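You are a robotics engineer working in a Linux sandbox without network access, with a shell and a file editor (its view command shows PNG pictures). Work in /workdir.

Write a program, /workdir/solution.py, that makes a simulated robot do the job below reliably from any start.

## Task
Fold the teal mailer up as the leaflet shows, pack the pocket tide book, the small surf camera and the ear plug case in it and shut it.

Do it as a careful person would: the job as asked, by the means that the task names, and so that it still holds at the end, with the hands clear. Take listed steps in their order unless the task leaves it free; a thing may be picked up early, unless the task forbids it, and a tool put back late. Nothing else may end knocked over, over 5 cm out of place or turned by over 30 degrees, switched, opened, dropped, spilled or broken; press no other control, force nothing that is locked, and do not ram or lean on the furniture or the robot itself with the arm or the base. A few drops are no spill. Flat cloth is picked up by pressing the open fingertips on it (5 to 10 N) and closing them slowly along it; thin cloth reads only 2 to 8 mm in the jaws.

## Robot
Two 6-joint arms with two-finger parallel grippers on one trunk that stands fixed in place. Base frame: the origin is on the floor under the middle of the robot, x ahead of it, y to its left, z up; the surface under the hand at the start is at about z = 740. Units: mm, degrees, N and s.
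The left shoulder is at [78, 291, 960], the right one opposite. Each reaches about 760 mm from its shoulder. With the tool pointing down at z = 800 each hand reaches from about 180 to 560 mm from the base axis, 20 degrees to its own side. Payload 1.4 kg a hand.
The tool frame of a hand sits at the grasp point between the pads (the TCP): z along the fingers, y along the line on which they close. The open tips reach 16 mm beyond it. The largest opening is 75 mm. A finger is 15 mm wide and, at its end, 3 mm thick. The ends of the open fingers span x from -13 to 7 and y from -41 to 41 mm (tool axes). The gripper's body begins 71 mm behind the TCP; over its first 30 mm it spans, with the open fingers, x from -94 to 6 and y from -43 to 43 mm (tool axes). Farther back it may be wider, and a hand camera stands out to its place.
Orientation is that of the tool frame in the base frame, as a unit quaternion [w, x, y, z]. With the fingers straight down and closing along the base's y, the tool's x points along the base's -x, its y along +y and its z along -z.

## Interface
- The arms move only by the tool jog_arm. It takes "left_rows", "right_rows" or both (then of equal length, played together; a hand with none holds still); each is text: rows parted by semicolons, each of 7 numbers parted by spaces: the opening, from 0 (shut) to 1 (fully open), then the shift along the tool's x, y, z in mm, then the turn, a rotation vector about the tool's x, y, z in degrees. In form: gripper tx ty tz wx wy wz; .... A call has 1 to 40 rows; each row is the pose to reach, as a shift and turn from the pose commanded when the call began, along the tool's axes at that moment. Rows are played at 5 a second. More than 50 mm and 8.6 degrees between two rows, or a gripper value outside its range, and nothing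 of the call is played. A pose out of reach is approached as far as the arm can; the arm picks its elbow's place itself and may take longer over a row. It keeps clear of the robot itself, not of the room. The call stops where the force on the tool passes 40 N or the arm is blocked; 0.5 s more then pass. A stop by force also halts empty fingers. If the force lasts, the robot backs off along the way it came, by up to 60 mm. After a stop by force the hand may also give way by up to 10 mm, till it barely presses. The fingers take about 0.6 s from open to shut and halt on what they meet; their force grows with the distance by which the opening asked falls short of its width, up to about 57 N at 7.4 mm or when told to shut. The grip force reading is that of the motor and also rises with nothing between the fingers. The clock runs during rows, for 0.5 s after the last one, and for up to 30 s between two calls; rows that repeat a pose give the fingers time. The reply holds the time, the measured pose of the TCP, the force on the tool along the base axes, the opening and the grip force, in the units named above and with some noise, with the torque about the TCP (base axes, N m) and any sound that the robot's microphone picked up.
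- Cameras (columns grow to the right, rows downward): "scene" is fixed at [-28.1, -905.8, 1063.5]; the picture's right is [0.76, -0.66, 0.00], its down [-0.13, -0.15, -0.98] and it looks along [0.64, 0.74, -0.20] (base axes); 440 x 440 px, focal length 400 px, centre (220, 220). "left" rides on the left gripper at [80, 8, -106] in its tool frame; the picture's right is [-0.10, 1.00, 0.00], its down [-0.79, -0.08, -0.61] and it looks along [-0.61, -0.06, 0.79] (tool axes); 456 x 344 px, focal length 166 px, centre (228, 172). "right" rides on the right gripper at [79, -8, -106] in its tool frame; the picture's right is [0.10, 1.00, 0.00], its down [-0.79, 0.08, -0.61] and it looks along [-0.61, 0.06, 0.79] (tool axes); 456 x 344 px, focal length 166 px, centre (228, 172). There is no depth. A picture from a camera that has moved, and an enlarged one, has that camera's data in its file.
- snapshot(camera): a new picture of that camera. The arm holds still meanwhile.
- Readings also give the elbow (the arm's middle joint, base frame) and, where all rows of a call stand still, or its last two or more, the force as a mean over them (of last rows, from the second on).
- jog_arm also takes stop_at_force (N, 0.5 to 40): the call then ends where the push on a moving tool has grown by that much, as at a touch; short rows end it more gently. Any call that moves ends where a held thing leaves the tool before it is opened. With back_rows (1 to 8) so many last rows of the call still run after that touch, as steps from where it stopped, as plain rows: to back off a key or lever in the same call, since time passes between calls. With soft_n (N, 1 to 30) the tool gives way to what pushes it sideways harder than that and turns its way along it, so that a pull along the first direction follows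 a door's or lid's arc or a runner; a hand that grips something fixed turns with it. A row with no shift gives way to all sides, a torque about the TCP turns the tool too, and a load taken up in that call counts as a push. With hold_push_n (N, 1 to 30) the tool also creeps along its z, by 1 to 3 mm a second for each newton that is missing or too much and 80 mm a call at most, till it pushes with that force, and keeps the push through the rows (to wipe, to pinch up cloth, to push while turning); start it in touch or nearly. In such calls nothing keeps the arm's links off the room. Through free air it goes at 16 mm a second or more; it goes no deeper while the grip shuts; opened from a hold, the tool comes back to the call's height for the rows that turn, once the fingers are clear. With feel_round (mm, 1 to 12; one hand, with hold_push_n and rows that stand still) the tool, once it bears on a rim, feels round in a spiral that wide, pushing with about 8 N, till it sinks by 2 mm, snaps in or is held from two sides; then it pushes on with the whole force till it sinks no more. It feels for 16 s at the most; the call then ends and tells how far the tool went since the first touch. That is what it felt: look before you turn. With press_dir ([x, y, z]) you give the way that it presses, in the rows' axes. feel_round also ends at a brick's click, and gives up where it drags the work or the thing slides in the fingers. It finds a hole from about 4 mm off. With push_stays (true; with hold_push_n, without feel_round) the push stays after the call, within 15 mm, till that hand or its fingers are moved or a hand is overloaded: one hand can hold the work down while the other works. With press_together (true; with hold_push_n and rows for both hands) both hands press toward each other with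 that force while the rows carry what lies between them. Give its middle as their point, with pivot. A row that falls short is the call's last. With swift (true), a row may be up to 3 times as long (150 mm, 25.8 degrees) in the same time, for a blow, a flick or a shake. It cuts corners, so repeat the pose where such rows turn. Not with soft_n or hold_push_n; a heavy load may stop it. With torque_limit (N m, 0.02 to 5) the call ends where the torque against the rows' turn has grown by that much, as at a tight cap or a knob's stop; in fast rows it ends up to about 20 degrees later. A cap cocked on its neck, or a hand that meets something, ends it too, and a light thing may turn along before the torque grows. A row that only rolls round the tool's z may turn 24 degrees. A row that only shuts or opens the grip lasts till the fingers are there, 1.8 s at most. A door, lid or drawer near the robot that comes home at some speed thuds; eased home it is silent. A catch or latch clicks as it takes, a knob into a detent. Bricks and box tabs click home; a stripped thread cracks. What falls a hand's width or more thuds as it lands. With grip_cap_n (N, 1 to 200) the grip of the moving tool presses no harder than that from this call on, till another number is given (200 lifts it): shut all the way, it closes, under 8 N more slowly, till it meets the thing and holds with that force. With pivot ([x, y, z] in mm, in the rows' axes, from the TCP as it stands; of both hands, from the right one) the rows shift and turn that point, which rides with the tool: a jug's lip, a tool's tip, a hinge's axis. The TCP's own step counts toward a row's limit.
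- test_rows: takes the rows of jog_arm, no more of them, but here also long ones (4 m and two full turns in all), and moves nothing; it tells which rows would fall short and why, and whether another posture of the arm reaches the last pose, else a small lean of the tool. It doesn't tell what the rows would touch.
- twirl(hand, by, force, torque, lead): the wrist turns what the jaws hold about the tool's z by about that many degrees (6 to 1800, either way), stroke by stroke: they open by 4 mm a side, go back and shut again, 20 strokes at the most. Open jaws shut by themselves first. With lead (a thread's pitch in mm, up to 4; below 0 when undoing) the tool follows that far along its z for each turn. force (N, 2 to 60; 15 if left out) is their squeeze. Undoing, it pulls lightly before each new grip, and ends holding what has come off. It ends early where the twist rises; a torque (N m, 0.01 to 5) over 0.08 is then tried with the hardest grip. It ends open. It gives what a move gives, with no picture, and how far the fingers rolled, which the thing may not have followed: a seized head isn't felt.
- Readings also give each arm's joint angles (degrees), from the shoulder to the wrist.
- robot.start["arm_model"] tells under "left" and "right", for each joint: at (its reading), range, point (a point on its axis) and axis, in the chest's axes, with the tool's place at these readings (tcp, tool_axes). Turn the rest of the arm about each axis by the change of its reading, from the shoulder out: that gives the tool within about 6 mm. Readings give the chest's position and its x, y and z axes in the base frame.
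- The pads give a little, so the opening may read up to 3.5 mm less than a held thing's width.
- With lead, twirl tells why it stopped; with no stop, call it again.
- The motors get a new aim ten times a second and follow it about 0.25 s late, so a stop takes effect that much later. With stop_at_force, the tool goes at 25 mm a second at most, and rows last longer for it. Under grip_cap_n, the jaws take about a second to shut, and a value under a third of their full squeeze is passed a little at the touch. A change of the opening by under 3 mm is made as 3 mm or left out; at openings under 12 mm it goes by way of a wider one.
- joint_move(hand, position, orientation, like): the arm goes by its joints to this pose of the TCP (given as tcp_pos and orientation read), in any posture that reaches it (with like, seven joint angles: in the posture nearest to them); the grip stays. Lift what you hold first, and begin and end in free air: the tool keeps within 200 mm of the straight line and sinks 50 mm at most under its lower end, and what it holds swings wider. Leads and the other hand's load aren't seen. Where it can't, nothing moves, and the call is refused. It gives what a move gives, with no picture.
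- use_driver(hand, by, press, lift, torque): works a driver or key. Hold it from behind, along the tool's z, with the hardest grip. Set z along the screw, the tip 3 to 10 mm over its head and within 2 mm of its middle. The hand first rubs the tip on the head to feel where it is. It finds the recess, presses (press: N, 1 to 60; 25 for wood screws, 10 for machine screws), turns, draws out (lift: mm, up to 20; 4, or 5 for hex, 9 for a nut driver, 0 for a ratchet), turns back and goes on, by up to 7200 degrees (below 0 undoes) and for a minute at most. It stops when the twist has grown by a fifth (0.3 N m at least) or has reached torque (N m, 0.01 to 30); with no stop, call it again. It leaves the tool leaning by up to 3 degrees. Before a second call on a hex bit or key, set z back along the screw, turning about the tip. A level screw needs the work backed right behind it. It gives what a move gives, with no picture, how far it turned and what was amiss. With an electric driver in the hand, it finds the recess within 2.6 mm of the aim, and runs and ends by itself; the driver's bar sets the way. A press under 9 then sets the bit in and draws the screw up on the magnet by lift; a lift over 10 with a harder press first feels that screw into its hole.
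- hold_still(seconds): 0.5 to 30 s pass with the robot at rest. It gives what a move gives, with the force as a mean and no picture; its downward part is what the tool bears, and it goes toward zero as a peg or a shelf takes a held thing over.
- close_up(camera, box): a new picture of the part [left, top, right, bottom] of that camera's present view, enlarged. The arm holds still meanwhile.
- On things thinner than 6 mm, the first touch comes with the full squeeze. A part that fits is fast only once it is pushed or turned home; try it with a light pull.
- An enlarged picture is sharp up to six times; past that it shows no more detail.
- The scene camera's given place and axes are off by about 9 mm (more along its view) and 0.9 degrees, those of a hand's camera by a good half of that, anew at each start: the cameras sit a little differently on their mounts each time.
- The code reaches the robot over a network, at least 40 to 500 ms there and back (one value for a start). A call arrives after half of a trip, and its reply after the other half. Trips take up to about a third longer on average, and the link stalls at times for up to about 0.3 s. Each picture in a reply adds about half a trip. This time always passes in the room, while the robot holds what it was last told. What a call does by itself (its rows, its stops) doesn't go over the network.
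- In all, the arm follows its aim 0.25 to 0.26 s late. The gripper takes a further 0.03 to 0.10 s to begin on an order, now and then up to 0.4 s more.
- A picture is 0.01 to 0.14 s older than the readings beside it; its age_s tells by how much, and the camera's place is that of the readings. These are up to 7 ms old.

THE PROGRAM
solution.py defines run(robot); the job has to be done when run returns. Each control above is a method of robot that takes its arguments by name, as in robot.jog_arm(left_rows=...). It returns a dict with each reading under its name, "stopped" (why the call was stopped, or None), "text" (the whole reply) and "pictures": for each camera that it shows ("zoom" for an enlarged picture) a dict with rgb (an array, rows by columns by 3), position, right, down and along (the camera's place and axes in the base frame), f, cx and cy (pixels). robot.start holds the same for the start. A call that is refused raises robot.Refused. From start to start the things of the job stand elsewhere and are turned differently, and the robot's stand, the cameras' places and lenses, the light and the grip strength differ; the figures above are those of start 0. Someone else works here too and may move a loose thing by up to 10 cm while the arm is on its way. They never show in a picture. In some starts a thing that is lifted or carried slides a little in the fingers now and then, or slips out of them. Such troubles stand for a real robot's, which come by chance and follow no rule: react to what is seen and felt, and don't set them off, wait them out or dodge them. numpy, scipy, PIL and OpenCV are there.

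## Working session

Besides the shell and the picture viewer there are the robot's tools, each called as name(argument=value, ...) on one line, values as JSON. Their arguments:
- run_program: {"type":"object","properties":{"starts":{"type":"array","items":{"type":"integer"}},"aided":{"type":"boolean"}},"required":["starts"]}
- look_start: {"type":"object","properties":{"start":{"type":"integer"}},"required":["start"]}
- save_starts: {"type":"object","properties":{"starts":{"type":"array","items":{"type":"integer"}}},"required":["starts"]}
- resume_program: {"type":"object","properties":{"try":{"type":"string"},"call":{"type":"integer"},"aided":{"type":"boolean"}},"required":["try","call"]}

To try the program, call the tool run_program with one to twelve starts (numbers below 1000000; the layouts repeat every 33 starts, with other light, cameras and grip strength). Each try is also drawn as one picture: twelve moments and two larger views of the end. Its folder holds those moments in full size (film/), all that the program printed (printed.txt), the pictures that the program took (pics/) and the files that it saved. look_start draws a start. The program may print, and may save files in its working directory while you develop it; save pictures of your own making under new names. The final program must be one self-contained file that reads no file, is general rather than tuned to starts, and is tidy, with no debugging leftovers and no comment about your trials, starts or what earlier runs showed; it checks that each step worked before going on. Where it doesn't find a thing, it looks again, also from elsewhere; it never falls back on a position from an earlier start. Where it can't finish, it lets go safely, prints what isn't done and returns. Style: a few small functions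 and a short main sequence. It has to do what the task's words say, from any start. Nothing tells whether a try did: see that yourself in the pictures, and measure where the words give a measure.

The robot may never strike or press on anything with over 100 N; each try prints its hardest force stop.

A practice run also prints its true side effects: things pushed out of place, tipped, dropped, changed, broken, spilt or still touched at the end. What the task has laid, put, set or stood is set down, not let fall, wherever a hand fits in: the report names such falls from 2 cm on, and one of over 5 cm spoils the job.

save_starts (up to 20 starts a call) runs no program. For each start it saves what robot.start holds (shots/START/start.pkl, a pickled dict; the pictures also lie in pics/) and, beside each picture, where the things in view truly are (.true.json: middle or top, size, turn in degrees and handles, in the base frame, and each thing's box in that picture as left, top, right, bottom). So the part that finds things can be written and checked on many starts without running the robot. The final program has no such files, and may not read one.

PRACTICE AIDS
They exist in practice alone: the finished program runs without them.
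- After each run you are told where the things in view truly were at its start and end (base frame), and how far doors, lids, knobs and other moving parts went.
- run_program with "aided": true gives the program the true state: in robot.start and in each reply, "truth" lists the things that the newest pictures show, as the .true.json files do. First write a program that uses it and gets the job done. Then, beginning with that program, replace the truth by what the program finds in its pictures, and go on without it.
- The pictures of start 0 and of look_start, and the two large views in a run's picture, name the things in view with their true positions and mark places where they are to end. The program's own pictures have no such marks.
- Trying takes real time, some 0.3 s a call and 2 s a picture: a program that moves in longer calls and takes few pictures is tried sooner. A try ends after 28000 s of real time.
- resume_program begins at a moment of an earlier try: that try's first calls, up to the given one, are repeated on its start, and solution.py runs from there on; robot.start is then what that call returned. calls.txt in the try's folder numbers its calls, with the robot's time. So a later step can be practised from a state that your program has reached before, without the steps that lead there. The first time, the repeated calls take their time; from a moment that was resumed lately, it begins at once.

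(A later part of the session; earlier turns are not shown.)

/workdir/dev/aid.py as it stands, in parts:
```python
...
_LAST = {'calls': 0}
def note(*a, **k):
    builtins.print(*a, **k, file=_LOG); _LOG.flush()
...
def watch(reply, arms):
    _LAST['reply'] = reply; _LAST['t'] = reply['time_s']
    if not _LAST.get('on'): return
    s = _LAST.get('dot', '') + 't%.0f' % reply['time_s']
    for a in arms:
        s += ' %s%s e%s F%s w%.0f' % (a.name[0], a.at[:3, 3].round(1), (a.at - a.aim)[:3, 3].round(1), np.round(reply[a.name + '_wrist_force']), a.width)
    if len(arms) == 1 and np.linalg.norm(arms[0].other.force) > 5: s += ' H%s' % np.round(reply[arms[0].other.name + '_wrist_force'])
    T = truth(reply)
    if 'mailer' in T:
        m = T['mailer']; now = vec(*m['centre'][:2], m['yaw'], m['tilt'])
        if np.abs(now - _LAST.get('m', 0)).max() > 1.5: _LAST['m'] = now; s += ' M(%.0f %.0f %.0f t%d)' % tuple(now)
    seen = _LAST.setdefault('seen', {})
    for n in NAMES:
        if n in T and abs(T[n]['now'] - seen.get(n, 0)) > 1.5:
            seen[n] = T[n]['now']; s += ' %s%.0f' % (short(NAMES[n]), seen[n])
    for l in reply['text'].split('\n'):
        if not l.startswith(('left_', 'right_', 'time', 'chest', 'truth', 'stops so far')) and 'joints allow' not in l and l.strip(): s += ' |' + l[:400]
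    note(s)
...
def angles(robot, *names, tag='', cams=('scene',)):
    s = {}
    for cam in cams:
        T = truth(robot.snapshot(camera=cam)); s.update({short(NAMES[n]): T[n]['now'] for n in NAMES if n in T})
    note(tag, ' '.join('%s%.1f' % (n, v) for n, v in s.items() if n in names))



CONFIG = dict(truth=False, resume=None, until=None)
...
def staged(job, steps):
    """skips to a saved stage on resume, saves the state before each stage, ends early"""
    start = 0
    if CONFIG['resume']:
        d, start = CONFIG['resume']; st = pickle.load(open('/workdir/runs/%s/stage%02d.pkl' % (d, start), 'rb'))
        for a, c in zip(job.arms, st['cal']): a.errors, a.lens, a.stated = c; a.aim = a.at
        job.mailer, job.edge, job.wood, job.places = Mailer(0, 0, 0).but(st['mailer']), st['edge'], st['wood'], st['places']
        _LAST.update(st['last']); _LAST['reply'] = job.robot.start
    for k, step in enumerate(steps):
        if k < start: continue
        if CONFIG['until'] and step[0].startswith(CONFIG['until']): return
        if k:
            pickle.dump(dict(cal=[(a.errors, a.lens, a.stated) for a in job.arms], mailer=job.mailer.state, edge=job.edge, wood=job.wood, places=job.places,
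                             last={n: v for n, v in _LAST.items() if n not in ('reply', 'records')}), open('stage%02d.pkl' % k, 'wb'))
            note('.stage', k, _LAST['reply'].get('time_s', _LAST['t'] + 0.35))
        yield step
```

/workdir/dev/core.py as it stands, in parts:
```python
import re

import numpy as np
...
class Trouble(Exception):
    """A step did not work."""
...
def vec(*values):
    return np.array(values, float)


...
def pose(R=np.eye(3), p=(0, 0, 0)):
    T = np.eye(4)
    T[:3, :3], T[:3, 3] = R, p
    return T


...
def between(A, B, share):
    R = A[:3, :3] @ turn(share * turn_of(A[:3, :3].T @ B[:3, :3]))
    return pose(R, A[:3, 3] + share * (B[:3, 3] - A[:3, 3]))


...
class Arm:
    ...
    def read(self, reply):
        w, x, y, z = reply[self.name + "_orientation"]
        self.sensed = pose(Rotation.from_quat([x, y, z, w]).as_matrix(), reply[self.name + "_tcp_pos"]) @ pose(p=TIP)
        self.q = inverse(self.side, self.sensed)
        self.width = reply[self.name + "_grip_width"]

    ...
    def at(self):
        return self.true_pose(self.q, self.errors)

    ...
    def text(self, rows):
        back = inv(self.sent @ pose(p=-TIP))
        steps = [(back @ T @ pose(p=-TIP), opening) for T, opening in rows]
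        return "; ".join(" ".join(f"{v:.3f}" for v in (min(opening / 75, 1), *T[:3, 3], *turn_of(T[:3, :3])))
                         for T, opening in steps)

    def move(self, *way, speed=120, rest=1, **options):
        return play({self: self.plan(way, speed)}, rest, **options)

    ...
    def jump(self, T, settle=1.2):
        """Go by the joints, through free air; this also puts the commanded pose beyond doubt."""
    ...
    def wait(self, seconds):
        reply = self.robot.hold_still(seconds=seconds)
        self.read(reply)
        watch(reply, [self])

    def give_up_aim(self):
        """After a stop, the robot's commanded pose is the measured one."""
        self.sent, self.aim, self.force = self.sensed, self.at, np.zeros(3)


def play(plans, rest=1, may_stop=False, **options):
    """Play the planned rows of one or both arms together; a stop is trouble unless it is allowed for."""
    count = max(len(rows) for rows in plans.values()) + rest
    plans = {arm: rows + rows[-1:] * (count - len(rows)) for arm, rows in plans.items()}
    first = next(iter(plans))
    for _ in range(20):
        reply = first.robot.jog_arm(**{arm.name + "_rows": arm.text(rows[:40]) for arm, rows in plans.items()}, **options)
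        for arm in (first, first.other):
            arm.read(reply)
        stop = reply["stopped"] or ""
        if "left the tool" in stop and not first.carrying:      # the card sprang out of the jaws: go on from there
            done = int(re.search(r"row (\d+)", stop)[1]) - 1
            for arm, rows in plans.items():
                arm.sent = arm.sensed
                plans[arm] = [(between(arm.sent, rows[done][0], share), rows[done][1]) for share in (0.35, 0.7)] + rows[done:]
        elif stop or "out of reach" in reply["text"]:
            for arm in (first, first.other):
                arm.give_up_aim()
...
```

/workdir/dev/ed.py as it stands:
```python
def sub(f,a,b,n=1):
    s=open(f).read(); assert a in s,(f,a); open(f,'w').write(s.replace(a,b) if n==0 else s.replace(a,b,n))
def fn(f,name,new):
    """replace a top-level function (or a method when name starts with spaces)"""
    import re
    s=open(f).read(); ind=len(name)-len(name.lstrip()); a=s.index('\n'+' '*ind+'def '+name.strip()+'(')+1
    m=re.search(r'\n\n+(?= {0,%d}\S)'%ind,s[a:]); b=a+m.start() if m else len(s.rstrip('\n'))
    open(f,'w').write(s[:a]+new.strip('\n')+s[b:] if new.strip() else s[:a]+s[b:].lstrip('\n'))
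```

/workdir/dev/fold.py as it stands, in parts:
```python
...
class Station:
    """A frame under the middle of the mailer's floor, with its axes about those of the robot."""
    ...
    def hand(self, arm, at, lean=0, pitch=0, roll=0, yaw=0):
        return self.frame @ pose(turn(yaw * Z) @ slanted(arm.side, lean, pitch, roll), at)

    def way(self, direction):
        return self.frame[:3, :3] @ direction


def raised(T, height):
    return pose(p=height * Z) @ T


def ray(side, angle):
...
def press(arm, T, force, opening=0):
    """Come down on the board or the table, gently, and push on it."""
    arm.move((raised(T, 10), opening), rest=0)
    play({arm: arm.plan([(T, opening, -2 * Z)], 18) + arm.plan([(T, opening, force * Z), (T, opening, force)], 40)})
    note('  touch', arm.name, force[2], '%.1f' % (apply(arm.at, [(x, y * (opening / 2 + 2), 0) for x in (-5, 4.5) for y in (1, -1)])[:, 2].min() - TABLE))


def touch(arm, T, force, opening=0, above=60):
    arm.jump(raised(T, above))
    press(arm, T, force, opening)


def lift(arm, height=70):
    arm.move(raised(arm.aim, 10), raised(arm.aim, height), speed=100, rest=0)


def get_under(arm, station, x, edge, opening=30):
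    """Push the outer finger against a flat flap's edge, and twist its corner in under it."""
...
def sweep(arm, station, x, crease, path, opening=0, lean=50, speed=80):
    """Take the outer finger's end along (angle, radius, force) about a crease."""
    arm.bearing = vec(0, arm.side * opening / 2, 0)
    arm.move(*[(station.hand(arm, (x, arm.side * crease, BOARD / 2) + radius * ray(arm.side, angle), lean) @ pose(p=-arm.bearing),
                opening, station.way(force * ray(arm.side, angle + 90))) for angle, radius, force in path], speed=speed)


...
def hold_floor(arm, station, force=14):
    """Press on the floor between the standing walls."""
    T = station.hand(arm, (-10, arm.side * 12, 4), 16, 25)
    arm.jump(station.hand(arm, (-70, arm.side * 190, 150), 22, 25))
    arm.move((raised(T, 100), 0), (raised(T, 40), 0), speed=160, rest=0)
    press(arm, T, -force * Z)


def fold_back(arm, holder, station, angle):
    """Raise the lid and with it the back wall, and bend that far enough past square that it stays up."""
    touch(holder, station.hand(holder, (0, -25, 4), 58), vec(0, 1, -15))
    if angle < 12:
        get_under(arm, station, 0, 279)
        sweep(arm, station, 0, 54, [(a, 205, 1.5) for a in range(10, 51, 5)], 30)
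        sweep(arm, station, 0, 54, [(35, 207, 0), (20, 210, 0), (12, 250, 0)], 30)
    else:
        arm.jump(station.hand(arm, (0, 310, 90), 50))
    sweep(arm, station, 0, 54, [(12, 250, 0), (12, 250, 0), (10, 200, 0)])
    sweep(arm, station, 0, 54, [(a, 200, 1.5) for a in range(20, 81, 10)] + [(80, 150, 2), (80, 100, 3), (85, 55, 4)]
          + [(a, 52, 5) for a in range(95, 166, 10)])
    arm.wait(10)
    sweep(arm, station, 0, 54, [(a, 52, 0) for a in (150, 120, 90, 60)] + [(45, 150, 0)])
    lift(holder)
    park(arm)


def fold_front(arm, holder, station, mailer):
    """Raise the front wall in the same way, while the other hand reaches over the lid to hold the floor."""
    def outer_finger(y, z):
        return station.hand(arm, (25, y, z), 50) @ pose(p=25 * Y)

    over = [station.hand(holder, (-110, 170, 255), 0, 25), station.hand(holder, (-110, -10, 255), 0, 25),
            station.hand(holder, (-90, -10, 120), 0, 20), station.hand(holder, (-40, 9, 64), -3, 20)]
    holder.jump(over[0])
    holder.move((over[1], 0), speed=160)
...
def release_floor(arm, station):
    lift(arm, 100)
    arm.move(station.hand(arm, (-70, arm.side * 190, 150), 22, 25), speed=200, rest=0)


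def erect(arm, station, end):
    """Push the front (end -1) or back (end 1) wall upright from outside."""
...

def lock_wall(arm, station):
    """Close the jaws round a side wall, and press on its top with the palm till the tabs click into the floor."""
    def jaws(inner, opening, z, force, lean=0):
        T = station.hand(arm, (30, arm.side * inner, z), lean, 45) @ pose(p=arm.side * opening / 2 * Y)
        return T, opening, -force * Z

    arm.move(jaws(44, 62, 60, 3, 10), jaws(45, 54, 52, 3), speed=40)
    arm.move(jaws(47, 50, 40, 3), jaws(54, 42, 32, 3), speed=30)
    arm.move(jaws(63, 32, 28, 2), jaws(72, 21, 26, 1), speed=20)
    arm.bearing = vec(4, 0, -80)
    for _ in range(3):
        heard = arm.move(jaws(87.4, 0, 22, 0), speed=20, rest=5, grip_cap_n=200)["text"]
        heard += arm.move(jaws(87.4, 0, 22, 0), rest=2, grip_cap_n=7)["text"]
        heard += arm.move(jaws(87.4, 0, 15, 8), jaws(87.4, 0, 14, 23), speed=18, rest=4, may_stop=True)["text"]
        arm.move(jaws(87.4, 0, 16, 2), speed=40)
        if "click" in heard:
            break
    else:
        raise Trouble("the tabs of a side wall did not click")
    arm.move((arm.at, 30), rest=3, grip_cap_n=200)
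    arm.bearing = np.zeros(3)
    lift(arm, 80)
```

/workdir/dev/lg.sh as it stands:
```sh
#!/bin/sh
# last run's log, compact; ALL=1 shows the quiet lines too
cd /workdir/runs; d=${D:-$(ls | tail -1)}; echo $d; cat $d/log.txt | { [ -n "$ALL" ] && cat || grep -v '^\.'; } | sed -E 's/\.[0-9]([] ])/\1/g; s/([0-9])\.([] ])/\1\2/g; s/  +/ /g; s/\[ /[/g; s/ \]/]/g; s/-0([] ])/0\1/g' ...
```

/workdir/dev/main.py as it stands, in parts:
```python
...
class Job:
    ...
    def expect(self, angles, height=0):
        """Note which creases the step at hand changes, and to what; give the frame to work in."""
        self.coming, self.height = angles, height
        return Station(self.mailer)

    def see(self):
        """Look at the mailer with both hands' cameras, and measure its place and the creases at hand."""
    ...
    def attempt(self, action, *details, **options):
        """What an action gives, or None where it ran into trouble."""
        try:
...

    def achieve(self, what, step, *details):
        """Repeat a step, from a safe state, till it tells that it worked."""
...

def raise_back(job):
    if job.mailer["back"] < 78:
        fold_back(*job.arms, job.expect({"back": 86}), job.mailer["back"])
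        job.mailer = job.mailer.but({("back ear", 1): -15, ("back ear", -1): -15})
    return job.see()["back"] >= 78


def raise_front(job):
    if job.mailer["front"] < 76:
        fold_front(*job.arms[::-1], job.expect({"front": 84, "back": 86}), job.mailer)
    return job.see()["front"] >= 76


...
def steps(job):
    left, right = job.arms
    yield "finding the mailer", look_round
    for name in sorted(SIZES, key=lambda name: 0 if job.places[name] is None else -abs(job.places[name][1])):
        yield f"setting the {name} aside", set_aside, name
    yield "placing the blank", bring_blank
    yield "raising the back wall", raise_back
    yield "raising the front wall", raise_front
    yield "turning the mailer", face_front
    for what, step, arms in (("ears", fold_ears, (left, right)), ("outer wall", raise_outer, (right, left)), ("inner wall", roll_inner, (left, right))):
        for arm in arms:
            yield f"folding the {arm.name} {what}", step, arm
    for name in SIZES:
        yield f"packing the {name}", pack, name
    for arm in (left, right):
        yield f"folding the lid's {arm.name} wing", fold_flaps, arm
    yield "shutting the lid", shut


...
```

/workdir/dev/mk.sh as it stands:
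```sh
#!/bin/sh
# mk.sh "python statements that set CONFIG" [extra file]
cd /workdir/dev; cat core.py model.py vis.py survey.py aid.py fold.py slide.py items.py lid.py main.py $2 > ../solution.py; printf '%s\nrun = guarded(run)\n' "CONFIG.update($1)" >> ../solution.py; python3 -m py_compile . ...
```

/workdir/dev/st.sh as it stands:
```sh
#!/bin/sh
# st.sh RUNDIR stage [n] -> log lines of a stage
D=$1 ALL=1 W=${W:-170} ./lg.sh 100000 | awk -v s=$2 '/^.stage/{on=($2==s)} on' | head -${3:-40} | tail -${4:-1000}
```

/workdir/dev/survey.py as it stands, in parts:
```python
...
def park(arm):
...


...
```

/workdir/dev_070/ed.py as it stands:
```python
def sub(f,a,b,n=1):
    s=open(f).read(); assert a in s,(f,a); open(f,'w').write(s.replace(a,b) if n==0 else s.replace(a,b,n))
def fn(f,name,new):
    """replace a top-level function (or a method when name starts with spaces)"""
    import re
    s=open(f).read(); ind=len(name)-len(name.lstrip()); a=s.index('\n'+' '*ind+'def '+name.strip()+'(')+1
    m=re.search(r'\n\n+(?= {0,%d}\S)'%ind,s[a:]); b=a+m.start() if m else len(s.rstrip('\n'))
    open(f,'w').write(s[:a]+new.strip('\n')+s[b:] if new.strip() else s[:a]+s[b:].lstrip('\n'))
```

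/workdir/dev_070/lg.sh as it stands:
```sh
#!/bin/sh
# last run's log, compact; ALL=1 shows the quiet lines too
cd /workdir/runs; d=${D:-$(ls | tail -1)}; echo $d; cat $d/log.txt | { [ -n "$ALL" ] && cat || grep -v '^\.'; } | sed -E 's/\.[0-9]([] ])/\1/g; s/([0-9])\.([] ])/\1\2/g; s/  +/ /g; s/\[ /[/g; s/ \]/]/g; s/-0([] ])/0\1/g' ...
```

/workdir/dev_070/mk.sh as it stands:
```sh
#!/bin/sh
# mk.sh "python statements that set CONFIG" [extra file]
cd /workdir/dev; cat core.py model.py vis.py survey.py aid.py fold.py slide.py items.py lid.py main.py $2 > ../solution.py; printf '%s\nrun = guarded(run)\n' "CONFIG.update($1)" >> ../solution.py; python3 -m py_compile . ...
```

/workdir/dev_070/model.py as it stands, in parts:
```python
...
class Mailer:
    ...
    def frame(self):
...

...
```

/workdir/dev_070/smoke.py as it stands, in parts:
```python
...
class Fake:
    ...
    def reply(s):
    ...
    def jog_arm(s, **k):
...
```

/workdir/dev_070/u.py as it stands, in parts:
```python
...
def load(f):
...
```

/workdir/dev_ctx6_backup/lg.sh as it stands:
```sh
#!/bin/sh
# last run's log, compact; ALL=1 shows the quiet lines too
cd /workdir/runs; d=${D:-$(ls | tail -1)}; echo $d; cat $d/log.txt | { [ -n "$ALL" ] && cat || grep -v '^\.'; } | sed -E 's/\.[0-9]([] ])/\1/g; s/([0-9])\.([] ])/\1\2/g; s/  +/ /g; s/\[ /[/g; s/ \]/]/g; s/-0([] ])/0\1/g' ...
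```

```bash
cd /workdir/dev; python3 - <<'E'
from ed import *
sub('fold.py','''def fold_back(arm''','''def break_front(arm, holder, station):
    """Hold the front wall down and lift the rest of the blank, so that the wall then stands off the table."""
    touch(holder, station.hand(holder, (0, -72, 4), 58), vec(0, 1, -15))
    get_under(arm, station, 0, 279)
    sweep(arm, station, 0, -54, [(a, 313, 1) for a in range(8, 57, 4)], 30, speed=100)
    arm.wait(2)
    angles(arm.robot, 'fr', 'ba', 'li')
    sweep(arm, station, 0, -54, [(a, 313, 0) for a in (48, 40, 32, 24)], 30, speed=100)
    lift(holder)
    sweep(arm, station, 0, -54, [(16, 313, 0), (8, 315, 0), (4, 322, 0), (4, 360, 0)], 30)
    lift(arm)
    park(holder)


def fold_back(arm''')
fn('fold.py','fold_front','''
def fold_front(arm, holder, station):
    """Raise the front wall in the same way, while the other hand reaches over the lid to hold the floor."""
    over = [station.hand(holder, (-110, 170, 255), 0, 25), station.hand(holder, (-110, -10, 255), 0, 25),
            station.hand(holder, (-90, -10, 120), 0, 22), station.hand(holder, (-45, 9, 64), 0, 22)]
    holder.jump(over[0])
    holder.move((over[1], 0), *over[2:], speed=160)
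    press(holder, station.hand(holder, (-45, 15, 4), 3, 22), vec(0, -2.5, -13))
    arm.jump(station.hand(arm, (30, -170, 70), 50))
    sweep(arm, station, 30, 54, [(6, 100, 0), (5, 80, 0)])
    sweep(arm, station, 30, 54, [(7, 60, 0), (12, 52, 1)], speed=30)
    sweep(arm, station, 30, 54, [(a, 50, 4) for a in range(20, 101, 10)])
    sweep(arm, station, 30, 54, [(a, 48, 5) for a in (110, 120, 130, 140)], 0, 60, 35)
    angles(arm.robot, 'fr', 'ba', cams=('scene', 'left'))
    holder.move(raised(holder.aim, 10), *over[:1:-1], speed=80)
    angles(arm.robot, 'fr', 'ba', cams=('scene', 'left'))
    sweep(arm, station, 30, 54, [(a, 48, 5) for a in (150, 158)], 0, 60, 25)
    arm.wait(10)
    angles(arm.robot, 'fr', 'ba', cams=('scene', 'left'))
    sweep(arm, station, 30, 54, [(a, 50, 0) for a in (145, 120, 90, 60)] + [(45, 120, 0)], 0, 60)
    park(arm)
    holder.move(*over[1::-1], speed=160)
''')
sub('main.py','''def raise_back(job):''','''def loosen_front(job):
    if job.mailer["front"] < 11:
        break_front(*job.arms, job.expect({"front": 18}))
    return job.see()["front"] >= 11


def raise_back(job):''')
sub('main.py','''job.expect({"front": 84, "back": 86}), job.mailer)''','''job.expect({"front": 86, "back": 84}))''')
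sub('main.py','''    yield "raising the back wall", raise_back''','''    yield "loosening the front wall", loosen_front
    yield "raising the back wall", raise_back''')
sub('aid.py',"a.width)\n","a.width) + ('(%.1f g%.0f)' % (a.width, reply[a.name + '_gripper_force']) if 4 < a.width < 12 else '')\n")
E
./mk.sh 'resume=("079_start22",5),until="turning"'
```

```text
(no output)
```

resume_program(try="079_start22", call=208, aided=true)

```text
start 22: the program ran to its end; ended at 517 s after 97 calls; force stops 0; side effects: none; picture: runs/081_start22/film.png
truly, at the start (base frame, mm): teal mailer middle [420.0, 56.0, 741.0], turned -75.0 degrees; pocket tide book middle [670.0, 356.0, 748.0], turned 61.0 degrees; teal mailer inside top [424.0, 57.0, 743.0], turned -75.0 degrees; small surf camera middle [629.0, -203.0, 752.0], turned -35.0 degrees; ear plug case middle [448.0, 497.0, 749.0], turned 91.0 degrees; teal mailer right front ear middle [367.0, -73.0, 741.0], turned to -0.0 degrees (shut 90.0, open 0.0); teal mailer front wall middle [338.0, 34.0, 741.0], turned to -0.0 degrees (shut 90.0, open 0.0); teal mailer left inner wall middle [371.0, 241.0, 741.0], turned to 0.0 degrees (shut 90.0, open 0.0); teal mailer left wall top middle [380.0, 208.0, 741.0], turned to 0.0 degrees (shut 90.0, open 0.0); teal mailer left front ear middle [310.0, 142.0, 741.0], turned to -0.0 degrees (shut 90.0, open 0.0); teal mailer left outer wall middle [389.0, 175.0, 741.0], turned to -0.0 degrees (shut 90.0, open 0.0); teal mailer right outer wall middle [451.0, -62.0, 741.0], turned to -0.0 degrees (shut 90.0, open 0.0); teal mailer right wall top middle [460.0, -96.0, 741.0], turned to 0.0 degrees (shut 90.0, open 0.0); teal mailer right inner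 wall middle [469.0, -129.0, 741.0], turned to 0.0 degrees (shut 90.0, open 0.0); teal mailer left back ear middle [473.0, 185.0, 741.0], turned to 0.0 degrees (shut 90.0, open 0.0); teal mailer right back ear middle [530.0, -30.0, 741.0], turned to 0.0 degrees (shut 90.0, open 0.0)
truly, at the end (base frame, mm): teal mailer middle [487.0, 62.0, 742.0], turned -1.0 degrees; pocket tide book middle [499.0, 564.0, 748.0], turned 1.0 degrees; teal mailer inside top [487.0, 66.0, 743.0], turned -1.0 degrees; small surf camera middle [421.0, -326.0, 752.0], turned 90.0 degrees; teal mailer left lid wing middle [386.0, 135.0, 856.0], turned to 0.0 degrees (shut 90.0, open 0.0); teal mailer tuck flap middle [489.0, 143.0, 935.0], turned to 1.2 degrees (shut 90.0, open 0.0); teal mailer left back ear middle [378.0, 129.0, 770.0], turned to -14.5 degrees (shut 90.0, open 0.0); teal mailer lid middle [489.0, 132.0, 856.0], turned to -0.2 degrees (shut 90.0, open 0.0); teal mailer back wall middle [488.0, 120.0, 773.0], turned to 82.0 degrees (shut 90.0, open 0.0); teal mailer left inner wall middle [295.0, 66.0, 742.0], turned to -0.0 degrees (shut 90.0, open 0.0); teal mailer left wall top middle [330.0, 66.0, 742.0], turned to 0.1 degrees (shut 90.0, open 0.0); teal mailer left outer wall middle [365.0, 65.0, 742.0], turned to 0.0 degrees (shut 90.0, open 0.0); teal mailer right lid wing middle [591.0, 130.0, 856.0], turned to 0.0 degrees (shut 90.0, open 0.0); teal mailer left front ear middle [374.0, 6.0, 771.0], turned to -1.2 degrees (shut 90.0, open 0.0)
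truly, parts that move: teal mailer right front ear turns from 90 (shut) to 0 (open) degrees: -0 at the start, -3.2 to 0.1 on the way, -1.2 at the end; teal mailer front wall turns from 90 (shut) to 0 (open) degrees: -0 at the start, -0 to 137.1 on the way, 81.5 at the end; teal mailer left inner wall turns from 90 (shut) to 0 (open) degrees: 0 at the start, 0 to 0 on the way, -0 at the end; teal mailer left wall top turns from 90 (shut) to 0 (open) degrees: 0 at the start, 0 to 0.2 on the way, 0.1 at the end; teal mailer left front ear turns from 90 (shut) to 0 (open) degrees: -0 at the start, -3.1 to -0 on the way, -1.2 at the end; teal mailer left outer wall turns from 90 (shut) to 0 (open) degrees: -0 at the start, -0 to 1.7 on the way, 0 at the end; teal mailer right outer wall turns from 90 (shut) to 0 (open) degrees: -0 at the start, -0.1 to 1.9 on the way, 0.1 at the end; teal mailer right wall top turns from 90 (shut) to 0 (open) degrees: 0 at the start, 0 to 0.6 on the way, 0.4 at the end
```

```bash
cd /workdir/dev; ALL=1 W=140 ./lg.sh 200 | grep 'see\|OK\|TROUBLE\|AGAIN\| fr[0-9]\|M(\|Error' | head -50
```

```text
.t327 l[494 275 767] e[-8 -25 10] F[0 2 1] w30 H[-1 -2 16] M(486 38 -6 t2) fr2 ba3 li3
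.t336 l[483 142 1012] e[0 -1 0] F[0 2 -1] w30 H[0 0 16] M(485 23 -6 t43) fr43 ba12 li10 tu2 Ro2 Lo2
 fr43 ba11 li9.7
.t342 l[495 257 878] e[0 3 -2] F[-10 -4 1] w30 H[1 -1 15] M(486 34 -6 t21) fr21 ba2 li2
.t348 l[499 326 774] e[-3 0 -3] F[5 2 -1] w30 M(485 35 -6 t0) ba0 li0
 see (467 29 -7) err(1 -2 0) fr21/21
OK loosening the front wall t366
.t373 r[464 3 751] e[0 0 -2] F[-2 -1 1] w0 fr17
.t375 r[464 2 738] e[-1 0 -5] F[-1 -1 16] w0 fr12
.t429 r[463 1 810] e[-1 -1 -3] F[3 0 -4] w0 fr16 Lo0
 see (467 28 -8) err(3 -1 1) ba87/86
OK raising the back wall t449
.t470 r[485 -81 751] e[0 -1 0] F[-1 -2 -1] w0 H[-2 3 18] fr19
.t472 r[495 -23 788] e[1 -1 -2] F[-7 -6 1] w0 H[-2 4 18] M(487 36 -5 t0) fr95 ba83
.t475 r[495 0 768] e[-1 -5 -3] F[-6 -6 6] w0 H[-2 3 17] fr136 Rfe-2 Lfe-2
 fr136 ba83.2
.t480 l[379 28 858] e[0 0 -1] F[3 -1 0] w0 M(485 49 -3 t0) fr131
 fr131 ba82.8
.t482 r[496 15 766] e[-1 1 6] F[-5 -4 7] w0 M(487 52 -3 t0) fr137
 fr137 ba82.3
.t497 r[481 -114 824] e[0 0 -1] F[-1 1 -2] w0 M(487 62 -1 t0) fr82
 see (469 56 -2) err(1 1 -0) fr82/79 ba82/83
OK raising the front wall t517
```

```bash
cd /workdir/dev; python3 - <<'E'
from ed import *
sub('fold.py','''    sweep(arm, station, 30, 54, [(a, 48, 5) for a in (110, 120, 130, 140)], 0, 60, 35)
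    angles(arm.robot, 'fr', 'ba', cams=('scene', 'left'))
    holder.move(raised(holder.aim, 10), *over[:1:-1], speed=80)
    angles(arm.robot, 'fr', 'ba', cams=('scene', 'left'))
    sweep(arm, station, 30, 54, [(a, 48, 5) for a in (150, 158)], 0, 60, 25)
    arm.wait(10)
    angles(arm.robot, 'fr', 'ba', cams=('scene', 'left'))
    sweep(arm, station, 30, 54, [(a, 50, 0) for a in (145, 120, 90, 60)] + [(45, 120, 0)], 0, 60)
''','''    sweep(arm, station, 30, 54, [(a, a / 5 + 30, 5) for a in (110, 120, 130, 140)], 0, 60, 35)
    down = station.way(vec(0, 2, -6))
    arm.move((arm.aim, 0, down))        # from here on the push itself holds the mailer down
    holder.move(raised(holder.aim, 10), *over[:1:-1], speed=80)
    arm.move((pose(p=station.way(vec(0, 7, -depth))) @ arm.aim, 0, down), speed=20)
    arm.wait(10)
    sweep(arm, station, 30, 54, [(a, 56, 0) for a in (140, 120, 90, 60)] + [(45, 120, 0)], 0, 60)
''')
sub('fold.py','def fold_front(arm, holder, station):','def fold_front(arm, holder, station, depth):')
sub('fold.py',"    angles(arm.robot, 'fr', 'ba', 'li')\n","")
sub('main.py','''job.expect({"front": 86, "back": 84}))''','''job.expect({"front": 86, "back": 84}), 11 + 3 * job.tries)''')
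sub('main.py','''    if job.mailer["front"] < 76:''','''    if job.mailer["front"] < 80:''')
sub('main.py','''["front"] >= 76''','''["front"] >= 80''')
E
./mk.sh 'resume=("079_start7",5),until="turning"'
```

```text
(no output)
```

resume_program(try="079_start7", call=190, aided=true)

```text
start 7: the program ran to its end; ended at 500 s after 91 calls; force stops 0; side effects: none; picture: runs/082_start7/film.png
truly, at the start (base frame, mm): teal mailer middle [384.0, -16.0, 741.0], turned -21.0 degrees; pocket tide book middle [490.0, 318.0, 748.0], turned -153.0 degrees; teal mailer inside top [386.0, -12.0, 743.0], turned -21.0 degrees; small surf camera middle [338.0, -390.0, 752.0], turned -108.0 degrees; ear plug case middle [346.0, 307.0, 749.0], turned -91.0 degrees; teal mailer left lid wing middle [348.0, 179.0, 741.0], turned to 0.0 degrees (shut 90.0, open 0.0); teal mailer front wall middle [354.0, -96.0, 741.0], turned to 0.0 degrees (shut 90.0, open 0.0); teal mailer right front ear middle [459.0, -134.0, 741.0], turned to -0.0 degrees (shut 90.0, open 0.0); teal mailer tuck flap middle [473.0, 217.0, 741.0], turned to -0.0 degrees (shut 90.0, open 0.0)
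truly, at the end (base frame, mm): teal mailer middle [412.0, 103.0, 741.0], turned 6.0 degrees; pocket tide book middle [441.0, 571.0, 748.0], turned -178.0 degrees; teal mailer inside top [412.0, 107.0, 743.0], turned 6.0 degrees; small surf camera middle [338.0, -390.0, 752.0], turned -108.0 degrees; ear plug case middle [343.0, 569.0, 749.0], turned -91.0 degrees; teal mailer tuck flap middle [404.0, 187.0, 935.0], turned to 1.3 degrees (shut 90.0, open 0.0); teal mailer left lid wing middle [303.0, 164.0, 856.0], turned to 0.0 degrees (shut 90.0, open 0.0); teal mailer lid middle [405.0, 175.0, 856.0], turned to -0.3 degrees (shut 90.0, open 0.0); teal mailer left back ear middle [296.0, 157.0, 770.0], turned to -17.9 degrees (shut 90.0, open 0.0); teal mailer right lid wing middle [507.0, 185.0, 856.0], turned to -0.0 degrees (shut 90.0, open 0.0); teal mailer back wall middle [406.0, 162.0, 773.0], turned to 81.2 degrees (shut 90.0, open 0.0); teal mailer right back ear middle [515.0, 180.0, 770.0], turned to -17.9 degrees (shut 90.0, open 0.0); teal mailer left outer wall middle [291.0, 90.0, 742.0], turned to 0.1 degrees (shut 90.0, open 0.0); teal mailer left wall top middle [256.0, 87.0, 742.0], turned to -0.1 degrees (shut 90.0, open 0.0); teal mailer left inner wall middle [222.0, 83.0, 742.0], turned to -0.1 degrees (shut 90.0, open 0.0); teal mailer left front ear middle [308.0, 34.0, 771.0], turned to -1.0 degrees (shut 90.0, open 0.0)
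truly, parts that move: teal mailer left lid wing turns from 90 (shut) to 0 (open) degrees: 0 at the start, 0 to 0 on the way, 0 at the end; teal mailer front wall turns from 90 (shut) to 0 (open) degrees: 0 at the start, 0 to 141.9 on the way, 84.6 at the end; teal mailer right front ear turns from 90 (shut) to 0 (open) degrees: -0 at the start, -11.3 to 0.1 on the way, -1 at the end; teal mailer tuck flap turns from 90 (shut) to 0 (open) degrees: -0 at the start, -0.1 to 3.7 on the way, 1.3 at the end; teal mailer left back ear turns from 90 (shut) to 0 (open) degrees: 0 at the start, -36.5 to 0 on the way, -17.9 at the end; teal mailer lid turns from 90 (shut) to 0 (open) degrees: -0 at the start, -5.2 to 12 on the way, -0.3 at the end; teal mailer left inner wall turns from 90 (shut) to 0 (open) degrees: -0 at the start, -0.1 to -0 on the way, -0.1 at the end; teal mailer left wall top turns from 90 (shut) to 0 (open) degrees: -0 at the start, -0.1 to 0.1 on the way, -0.1 at the end
```

```bash
cd /workdir/dev; ALL=1 W=140 ./lg.sh 200 | grep 'see\|OK\|TROUBLE\|AGAIN\| fr[0-9]\|M(\|Error' | head -50
```

```text
.t304 l[402 313 759] e[-14 -30 9] F[0 1 1] w30 H[0 -2 17] M(415 85 1 t2) fr2 ba4 li3
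.t314 l[412 187 1012] e[0 0 0] F[1 1 -2] w30 H[0 -2 17] M(415 70 1 t44) fr44 ba12 li9 tu2 Ro2 Lo2
.t320 l[412 297 876] e[-1 0 -3] F[0 -1 2] w30 H[0 -1 16] M(415 82 1 t21) fr21 ba2 li3
.t326 l[413 369 776] e[-1 -1 -1] F[-4 -3 2] w30 M(414 82 1 t0) ba0 li0 Ro0 Lo0
 see (406 70 -0) err(1 0 -0) fr21/22
OK loosening the front wall t345
.t352 r[406 43 752] e[0 0 -2] F[-3 0 2] w0 fr18
.t355 r[406 43 741] e[0 0 -2] F[-2 -2 17] w0 fr13
.t368 l[397 306 759] e[-15 -31 8] F[0 1 2] w30 H[-2 -2 17] M(414 80 2 t0) ba6 li5
.t409 r[405 43 814] e[-1 0 0] F[2 0 -2] w0 fr16
 see (406 67 -0) err(3 1 0) ba88/88
OK raising the back wall t430
.t451 r[439 -38 753] e[1 0 1] F[-2 -2 -1] w0 H[-2 2 21] fr20
.t454 r[439 20 788] e[0 -1 -2] F[-4 -5 2] w0 H[-2 2 19] fr101
.t457 r[437 49 776] e[-1 -8 -2] F[-3 -8 7] w0 H[-2 2 21] fr139 Rfe-8 Lfe-8
.t462 l[318 58 860] e[0 0 0] F[1 0 -2] w0 H[-2 -4 7] M(413 84 2 t0) Rfe-9 Lfe-9
.t464 r[438 64 772] e[0 0 5] F[-4 -4 8] w0 M(413 93 4 t0) fr142
.t479 r[438 -72 824] e[0 0 -1] F[-1 0 -2] w0 M(412 103 6 t0) fr85 Rfe-1 Lfe-1
 see (405 91 5) err(1 4 -0) fr85/83 ba81/80
OK raising the front wall t500
```

```bash
cd /workdir/dev; W=110 ./st.sh 079_start22 6 400 | grep -A11 'TROUBLE raise_front stopped in row 14' | head -13; grep -h -o 'stopped in row.*' ../runs/0[5-7]*/log.txt | sed -E 's/row [0-9]+/row N/; s/[0-9]+ mm/N mm/' | cut -c1-330 | sort | uniq -c | sort -rn | head; grep -h -o 'hand out of reach.*' ../runs/07*/log.txt | sed -E 's/[0-9]+/N/g' | cut -c1-400 | sort | uniq -c | sort -rn | head -5
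```

```text
TROUBLE raise_front stopped in row 14 (left hand): the force on the tool passed its limit at 40 N (the reading
AGAIN raising the front wall
.t539 r[474 65 789] e[2 3 2] F[0 -1 1] w44 M(477 130 -12 t0) fr71
.t540 r[465 54 785] e[-5 -1 -10] F[2 2 -3] w44 fr68
.t542 r[452 34 832] e[-2 1 -6] F[3 1 -3] w44
.t544 r[441 18 891] e[-4 0 -12] F[3 1 -4] w44
.t546 r[269 -378 973] e[0 1 -1] F[1 0 0] w44
.t548 l[417 117 750] e[0 0 0] F[0 0 4] w0
.t549 l[407 121 754] e[-6 3 -6] F[3 0 -3] w0
.t551 l[397 123 816] e[-1 0 -4] F[0 0 -2] w0
.t553 l[390 123 890] e[0 -1 -4] F[0 0 -3] w0
.t556 l[273 383 973] e[3 3 -1] F[3 0 1] w0
--
     18 stopped in row N (right hand): the force on the tool passed its limit at 40 N (the readings are from after the stop); the commanded pose is now the measured one
     12 stopped in row N (left hand): the force on the tool passed its limit at 40 N (the readings are from after the stop); the commanded pose is now the measured one
      8 stopped in row N (right hand): the held thing left the tool; the commanded pose is now the measured one
      6 stopped in row N (right hand): the arm was blocked (hand on something outside); the commanded pose is now the measured one
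      3 stopped in row N (right hand): the arm was blocked; the commanded pose is now the measured one
      3 stopped in row N (left hand): the held thing left the tool; the commanded pose is now the measured one
      2 stopped in row N (right hand): the arm was blocked (forearm on something outside); the commanded pose is now the measured one
      2 stopped in row N (left hand): the force on the tool passed its limit at 42 N (the readings are from after the stop); the commanded pose is now the measured one
      2 stopped in row N (left hand): the arm was blocked (hand on something outside); the commanded pose is now the measured one
     56 hand out of reach, approached as far as the arm can: row N (row N: the arm would meet the other arm; short by N.N mm and N.N degrees)
      2 hand out of reach, approached as far as the arm can: row N (row N: the arm would meet the other arm; short by N.N mm and N.N degrees) |stopped in row N (right hand): the arm was blocked (hand on something outside); the commanded pose is now the measured one
```

```bash
cd /workdir/dev; python3 - <<'E'
from ed import *
sub('aid.py',"""d, start = CONFIG['resume']; st = pickle.load(open('/workdir/runs/%s/stage%02d.pkl' % (d, start), 'rb'))""","""d, start = CONFIG['resume']; st = pickle.load(open('/workdir/runs/%s/stage%02d.pkl' % (d, start), 'rb'))
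        start += int(d[:3]) < 81 and start > 5""")
sub('main.py','11 + 3 * job.tries','13 + 3 * job.tries')
fn('fold.py','lock_wall','''
def lock_wall(arm, station):
    """Close the jaws round a side wall, and press on its top with the palm till the tabs click into the floor."""
    def jaws(inner, opening, z, force, lean=0):
        T = station.hand(arm, (30, arm.side * inner, z), lean, 45) @ pose(p=arm.side * opening / 2 * Y)
        return T, opening, -force * Z

    arm.move(jaws(44, 62, 60, 3, 10), jaws(45, 54, 52, 3), speed=40)
    arm.move(jaws(47, 50, 40, 3), jaws(54, 42, 32, 3), speed=30)
    arm.move(jaws(63, 32, 28, 2), jaws(72, 21, 26, 1), speed=20)
    arm.bearing, pushed = vec(4, 0, -80), station.shifted(6 * X)
    for tries in range(6):
        if tries:       # an ear is in the way where its wall leans out
            arm.move(jaws(72, 21, 24, 1), speed=20, rest=3, grip_cap_n=200)
            for end in ((-1, 1), (1, -1))[tries % 2]:
                erect(arm.other, pushed, end)
            angles(arm.robot, 'fr', 'ba', 'Lo', 'Lt', 'Li', 'Ro', 'Rt', 'Ri', cams=('scene', 'left', 'right'))
        heard = arm.move(jaws(87.4, 0, 22, 0), speed=20, rest=5, grip_cap_n=200)["text"]
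        heard += arm.move(jaws(87.4, 0, 22, 0), rest=2, grip_cap_n=7)["text"]
        heard += arm.move(jaws(87.4, 0, 15, 8), jaws(87.4, 0, 14, 23), speed=18, rest=4, may_stop=True)["text"]
        arm.move(jaws(87.4, 0, 16, 2), speed=40)
        if "click" in heard:
            arm.move((arm.at, 30), rest=3, grip_cap_n=200)
            arm.bearing = np.zeros(3)
            lift(arm, 80)
            return True
''')
sub('fold.py','''    def way(self, direction):
        return self.frame[:3, :3] @ direction
''','''    def way(self, direction):
        return self.frame[:3, :3] @ direction

    def shifted(self, by):
        other = copy.copy(self)
        other.frame = self.frame @ pose(p=by)
        return other
''')
sub('core.py','import re\n','import copy\nimport re\n')
sub('main.py','''        lock_wall(arm, station)
''','''        if not job.attempt(lock_wall, arm, station):
            hold_floor(arm.other, station)      # a loose wall clings to the jaws
            arm.move((arm.at, 75), rest=3, grip_cap_n=200)
            raise Trouble("the tabs did not click")
''')
sub('core.py','''            for arm in (first, first.other):
                arm.give_up_aim()
''','''            for arm in (first, first.other) if stop else plans:
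                arm.give_up_aim()
''')
sub('core.py','''    def give_up_aim(self):''','''    def relax(self):
        """Stop pushing: command the pose that the hand has."""
        self.aim, self.force, self.bearing = self.at, np.zeros(3), np.zeros(3)
        play({self: [(between(self.sent, self.sensed, k / 5), self.opening) for k in range(1, 6)]}, 0)

    def give_up_aim(self):''')
E
cat > e31.py <<'E'
def spoil(job, arm):
    station = Station(job.mailer)
    hold_floor(arm.other, station)
    # does a stop of one hand reset the other?
    touch(arm, station.hand(arm, (0, 300, 1), 20), -2 * Z)
    arm.move(raised(arm.aim, 15))
    r = arm.move(raised(arm.aim, -50), speed=20, stop_at_force=6, may_stop=True)
    arm.wait(1); note('H', _LAST['reply']['right_wrist_force'], arm.other.at[:3, 3])
    lift(arm); park(arm); note('H', _LAST['reply']['right_wrist_force'], arm.other.at[:3, 3])
    release_floor(arm.other, station)
    park(arm.other)
    return True
_roll = roll_wall
def roll_wall(arm, station):
    _roll(arm, station)
    o = arm.other       # push the back wall out with the holder
    o.move((raised(o.aim, 40), 0), speed=60)
    o.move(station.hand(o, (30, -20, 55), 16, 25), station.hand(o, (66, -20, 55), 16, 25), speed=40, rest=4)
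    o.move(station.hand(o, (0, -20, 55), 16, 25), speed=60)
    angles(arm.robot, 'fr', 'ba', 'Lo', 'Lt', 'Li', cams=('scene', 'left', 'right'))
_steps = steps
def steps(job):
    for s in _steps(job):
        if s[0] == 'folding the left inner wall':
            job.achieve('spoil', spoil, job.arms[0]) if CONFIG.get('spoil') else 0
        yield s
E
./mk.sh 'resume=("079_start0",12),until="folding the right inner",spoil=1' e31.py
```

```text
(no output)
```

resume_program(try="079_start0", call=518, aided=true)

```text
start 0: the program ran to its end; ended at 1051 s after 59 calls; force stops 0; side effects: none; picture: runs/083_start0/film.png
truly, at the start (base frame, mm): teal mailer middle [510.0, -36.0, 741.0], turned 142.0 degrees; pocket tide book middle [487.0, 432.0, 748.0], turned -22.0 degrees; teal mailer inside top [507.0, -39.0, 743.0], turned 142.0 degrees; small surf camera middle [601.0, -334.0, 752.0], turned -12.0 degrees; ear plug case middle [439.0, 225.0, 749.0], turned 54.0 degrees; teal mailer right lid wing middle [324.0, -106.0, 741.0], turned to 0.0 degrees (shut 90.0, open 0.0); teal mailer right back ear middle [370.0, -34.0, 741.0], turned to 0.0 degrees (shut 90.0, open 0.0); teal mailer lid middle [405.0, -169.0, 741.0], turned to -0.0 degrees (shut 90.0, open 0.0); teal mailer back wall middle [457.0, -103.0, 741.0], turned to -0.0 degrees (shut 90.0, open 0.0); teal mailer tuck flap middle [356.0, -233.0, 741.0], turned to -0.0 degrees (shut 90.0, open 0.0); teal mailer right outer wall middle [413.0, 40.0, 741.0], turned to -0.0 degrees (shut 90.0, open 0.0); teal mailer right wall top middle [386.0, 61.0, 741.0], turned to -0.0 degrees (shut 90.0, open 0.0); teal mailer right inner wall middle [359.0, 82.0, 741.0],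 turned to 0.0 degrees (shut 90.0, open 0.0); teal mailer left lid wing middle [486.0, -233.0, 741.0], turned to 0.0 degrees (shut 90.0, open 0.0); teal mailer left back ear middle [546.0, -171.0, 741.0], turned to 0.0 degrees (shut 90.0, open 0.0); teal mailer right front ear middle [474.0, 99.0, 741.0], turned to -0.0 degrees (shut 90.0, open 0.0)
truly, at the end (base frame, mm): teal mailer middle [440.0, 94.0, 741.0], turned -95.0 degrees; pocket tide book middle [409.0, 554.0, 748.0], turned 1.0 degrees; teal mailer inside top [444.0, 93.0, 743.0], turned -95.0 degrees; small surf camera middle [405.0, -345.0, 752.0], turned 90.0 degrees; ear plug case middle [512.0, 555.0, 749.0], turned 64.0 degrees; teal mailer left wall top middle [448.0, 181.0, 805.0], turned to 89.4 degrees (shut 90.0, open 0.0); teal mailer left front ear middle [417.0, 184.0, 772.0], turned to 89.5 degrees (shut 90.0, open 0.0); teal mailer left lid wing middle [508.0, 191.0, 857.0], turned to 0.1 degrees (shut 90.0, open 0.0); teal mailer left outer wall middle [448.0, 184.0, 773.0], turned to 89.5 degrees (shut 90.0, open 0.0); teal mailer left inner wall middle [447.0, 177.0, 774.0], turned to 90.0 degrees (shut 90.0, open 0.0); teal mailer front wall middle [385.0, 99.0, 773.0], turned to 87.9 degrees (shut 90.0, open 0.0); teal mailer tuck flap middle [502.0, 88.0, 937.0], turned to 0.5 degrees (shut 90.0, open 0.0); teal mailer right inner wall middle [424.0, -80.0, 798.0], turned to 0.2 degrees (shut 90.0, open 0.0); teal mailer lid middle [498.0, 88.0, 857.0], turned to -0.6 degrees (shut 90.0, open 0.0); teal mailer right wall top middle [426.0, -52.0, 779.0], turned to 0.2 degrees (shut 90.0, open 0.0); teal mailer back wall middle [495.0, 89.0, 773.0], turned to 87.9 degrees (shut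 90.0, open 0.0)
truly, parts that move: teal mailer right lid wing turns from 90 (shut) to 0 (open) degrees: 0 at the start, 0 to 1.2 on the way, 1.1 at the end; teal mailer right back ear turns from 90 (shut) to 0 (open) degrees: 0 at the start, 0 to 85.6 on the way, 85 at the end; teal mailer lid turns from 90 (shut) to 0 (open) degrees: -0 at the start, -4.8 to -0 on the way, -0.6 at the end; teal mailer back wall turns from 90 (shut) to 0 (open) degrees: -0 at the start, -0 to 87.9 on the way, 87.9 at the end; teal mailer tuck flap turns from 90 (shut) to 0 (open) degrees: -0 at the start, -0 to 0.5 on the way, 0.5 at the end; teal mailer right outer wall turns from 90 (shut) to 0 (open) degrees: -0 at the start, -0 to 34 on the way, 34 at the end; teal mailer right wall top turns from 90 (shut) to 0 (open) degrees: -0 at the start, -0 to 0.2 on the way, 0.2 at the end; teal mailer right inner wall turns from 90 (shut) to 0 (open) degrees: 0 at the start, 0 to 0.3 on the way, 0.2 at the end
```

```bash
cd /workdir/dev; ALL=1 W=150 ./lg.sh 200 | grep 'see\|OK\|TROUBLE\|AGAIN\|^H\|^ fr\| ba[0-9]\|stopped\|Lt\|Error' | head -50
```

```text
.t969 l[445 389 746] e[0 0 0] F[0 -1 0] w0 M(441 91 -92 t0) |stopped in row 5 (left hand): the force on the tool changed by as much as was asked; the 
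H [-0.3, -0.1, 0] [428 79 752]
H [0.6, 0.3, 0] [427 79 752]
OK spoil t981
.t1000 l[429 178 852] e[-2 -2 1] F[4 2 -2] w0 H[-2 -1 19] Lbe90 Lo90 Lt8 Li6
.t1003 l[456 162 803] e[-11 -6 -7] F[0 1 2] w66 H[-2 -2 21] Lt68 Li11
.t1005 l[459 164 785] e[-8 0 -8] F[0 0 4] w66 H[-2 -2 19] Lt91 Li14
.t1010 r[498 68 792] e[-4 0 -2] F[-4 -2 0] w0 M(446 86 -82 t15) li-5 Lt94 Li19
.t1013 r[436 69 792] e[0 0 -2] F[4 3 -2] w0 M(455 88 -80 t0) Lt92 Li13
 fr85 ba84 Lo89 Lt91 Li13.3
.t1020 l[462 161 784] e[-7 0 -7] F[-3 2 2] w54 M(455 90 -80 t0) Lt95 Li27
.t1022 l[464 166 765] e[-5 3 -6] F[2 -1 2] w40 M(453 86 -81 t0) Lfe92 Lt97 Li51
.t1023 l[466 168 763] e[-3 -2 -2] F[-2 -1 4] w21 M(449 80 -86 t0) Lfe89 Lt84 Li82
.t1025 l[470 170 764] e[1 -5 2] F[0 -2 5] w8(8 g56) M(443 80 -93 t1) Lt70 Li110
.t1030 l[463 174 747] e[-6 -1 -6] F[-2 -1 23] w9(9 g5) M(443 84 -93 t0) fr88 ba88 Lt90 Li90 |heard: click, click
 see (437 96 -95) err(0 -3 -0) Lo90/88 Lt89/16 Li90/91 ba88/88
OK folding the left inner wall t1051
```

```bash
cd /workdir/dev; python3 - <<'E'
from ed import *
fn('core.py','play','''
def play(plans, rest=1, may_stop=False, **options):
    """Play the planned rows of one or both arms together; a stop is trouble unless it is allowed for."""
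    count = max(len(rows) for rows in plans.values()) + rest
    plans = {arm: rows + rows[-1:] * (count - len(rows)) for arm, rows in plans.items()}
    first = next(iter(plans))
    both = (first, first.other)
    for _ in range(20):
        reply = first.robot.jog_arm(**{arm.name + "_rows": arm.text(rows[:40]) for arm, rows in plans.items()}, **options)
        for arm in both:
            arm.read(reply)
        stop = reply["stopped"] or ""
        if "left the tool" in stop and not first.carrying:      # the card sprang out of the jaws: go on from there
            done = min(int(re.search(r"row (\\d+)", stop)[1]), len(plans[first])) - 1
            left = len(plans[first]) - done
            for arm in both:
                rows = plans[arm][done:] if arm in plans else [(arm.sent, arm.opening)] * left
                arm.sent = arm.sensed
                plans[arm] = [(between(arm.sent, rows[0][0], share), rows[0][1]) for share in (0.25, 0.5, 0.75)] + rows
        elif stop or "out of reach" in reply["text"]:
            for arm in both if stop else plans:
                arm.give_up_aim()
            if may_stop:
                watch(reply, list(plans))
                return reply
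            raise Trouble(stop or re.search(r"\\w+ hand out of reach.*", reply["text"])[0]) from watch(reply, list(plans))
        else:
            for arm, rows in plans.items():
                arm.sent, plans[arm] = rows[:40][-1][0], rows[40:]
        watch(reply, list(plans))
        if not plans[first]:
            return reply
    raise Trouble("a move was stopped again and again")
''')
E
cat > e31.py <<'E'
def spoil(job, arm):
    station = Station(job.mailer)
    hold_floor(arm.other, station)
    P = lambda x, y, z: station.hand(arm, (x, y, z), 45, 0)
    arm.jump(P(0, 140, 130))
    if CONFIG['spoil'] == 'ba':
        arm.move((P(20, 110, 100), 0), P(80, 110, 100), speed=50, rest=5)
        arm.move(P(20, 110, 100), P(0, 140, 130))
    else:
        arm.move((P(-20, 72, 90), 0), P(-30, 72, 50), (P(-66, 72, 50), 0, -1.5 * X), speed=50, rest=5)
        arm.move(P(-30, 72, 50), P(-20, 72, 90), P(0, 140, 130))
    angles(arm.robot, 'fr', 'ba', 'Lo', 'Lt', 'Li', cams=('scene', 'left', 'right'))
    park(arm)
    release_floor(arm.other, station)
    park(arm.other)
    return True
_steps = steps
def steps(job):
    for s in _steps(job):
        if s[0] == 'folding the left inner wall':
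            job.achieve('spoil', spoil, job.arms[0]) if CONFIG.get('spoil') else 0
        yield s
E
./mk.sh 'resume=("079_start0",12),until="folding the right inner",spoil="ba"' e31.py
```

```text
(no output)
```

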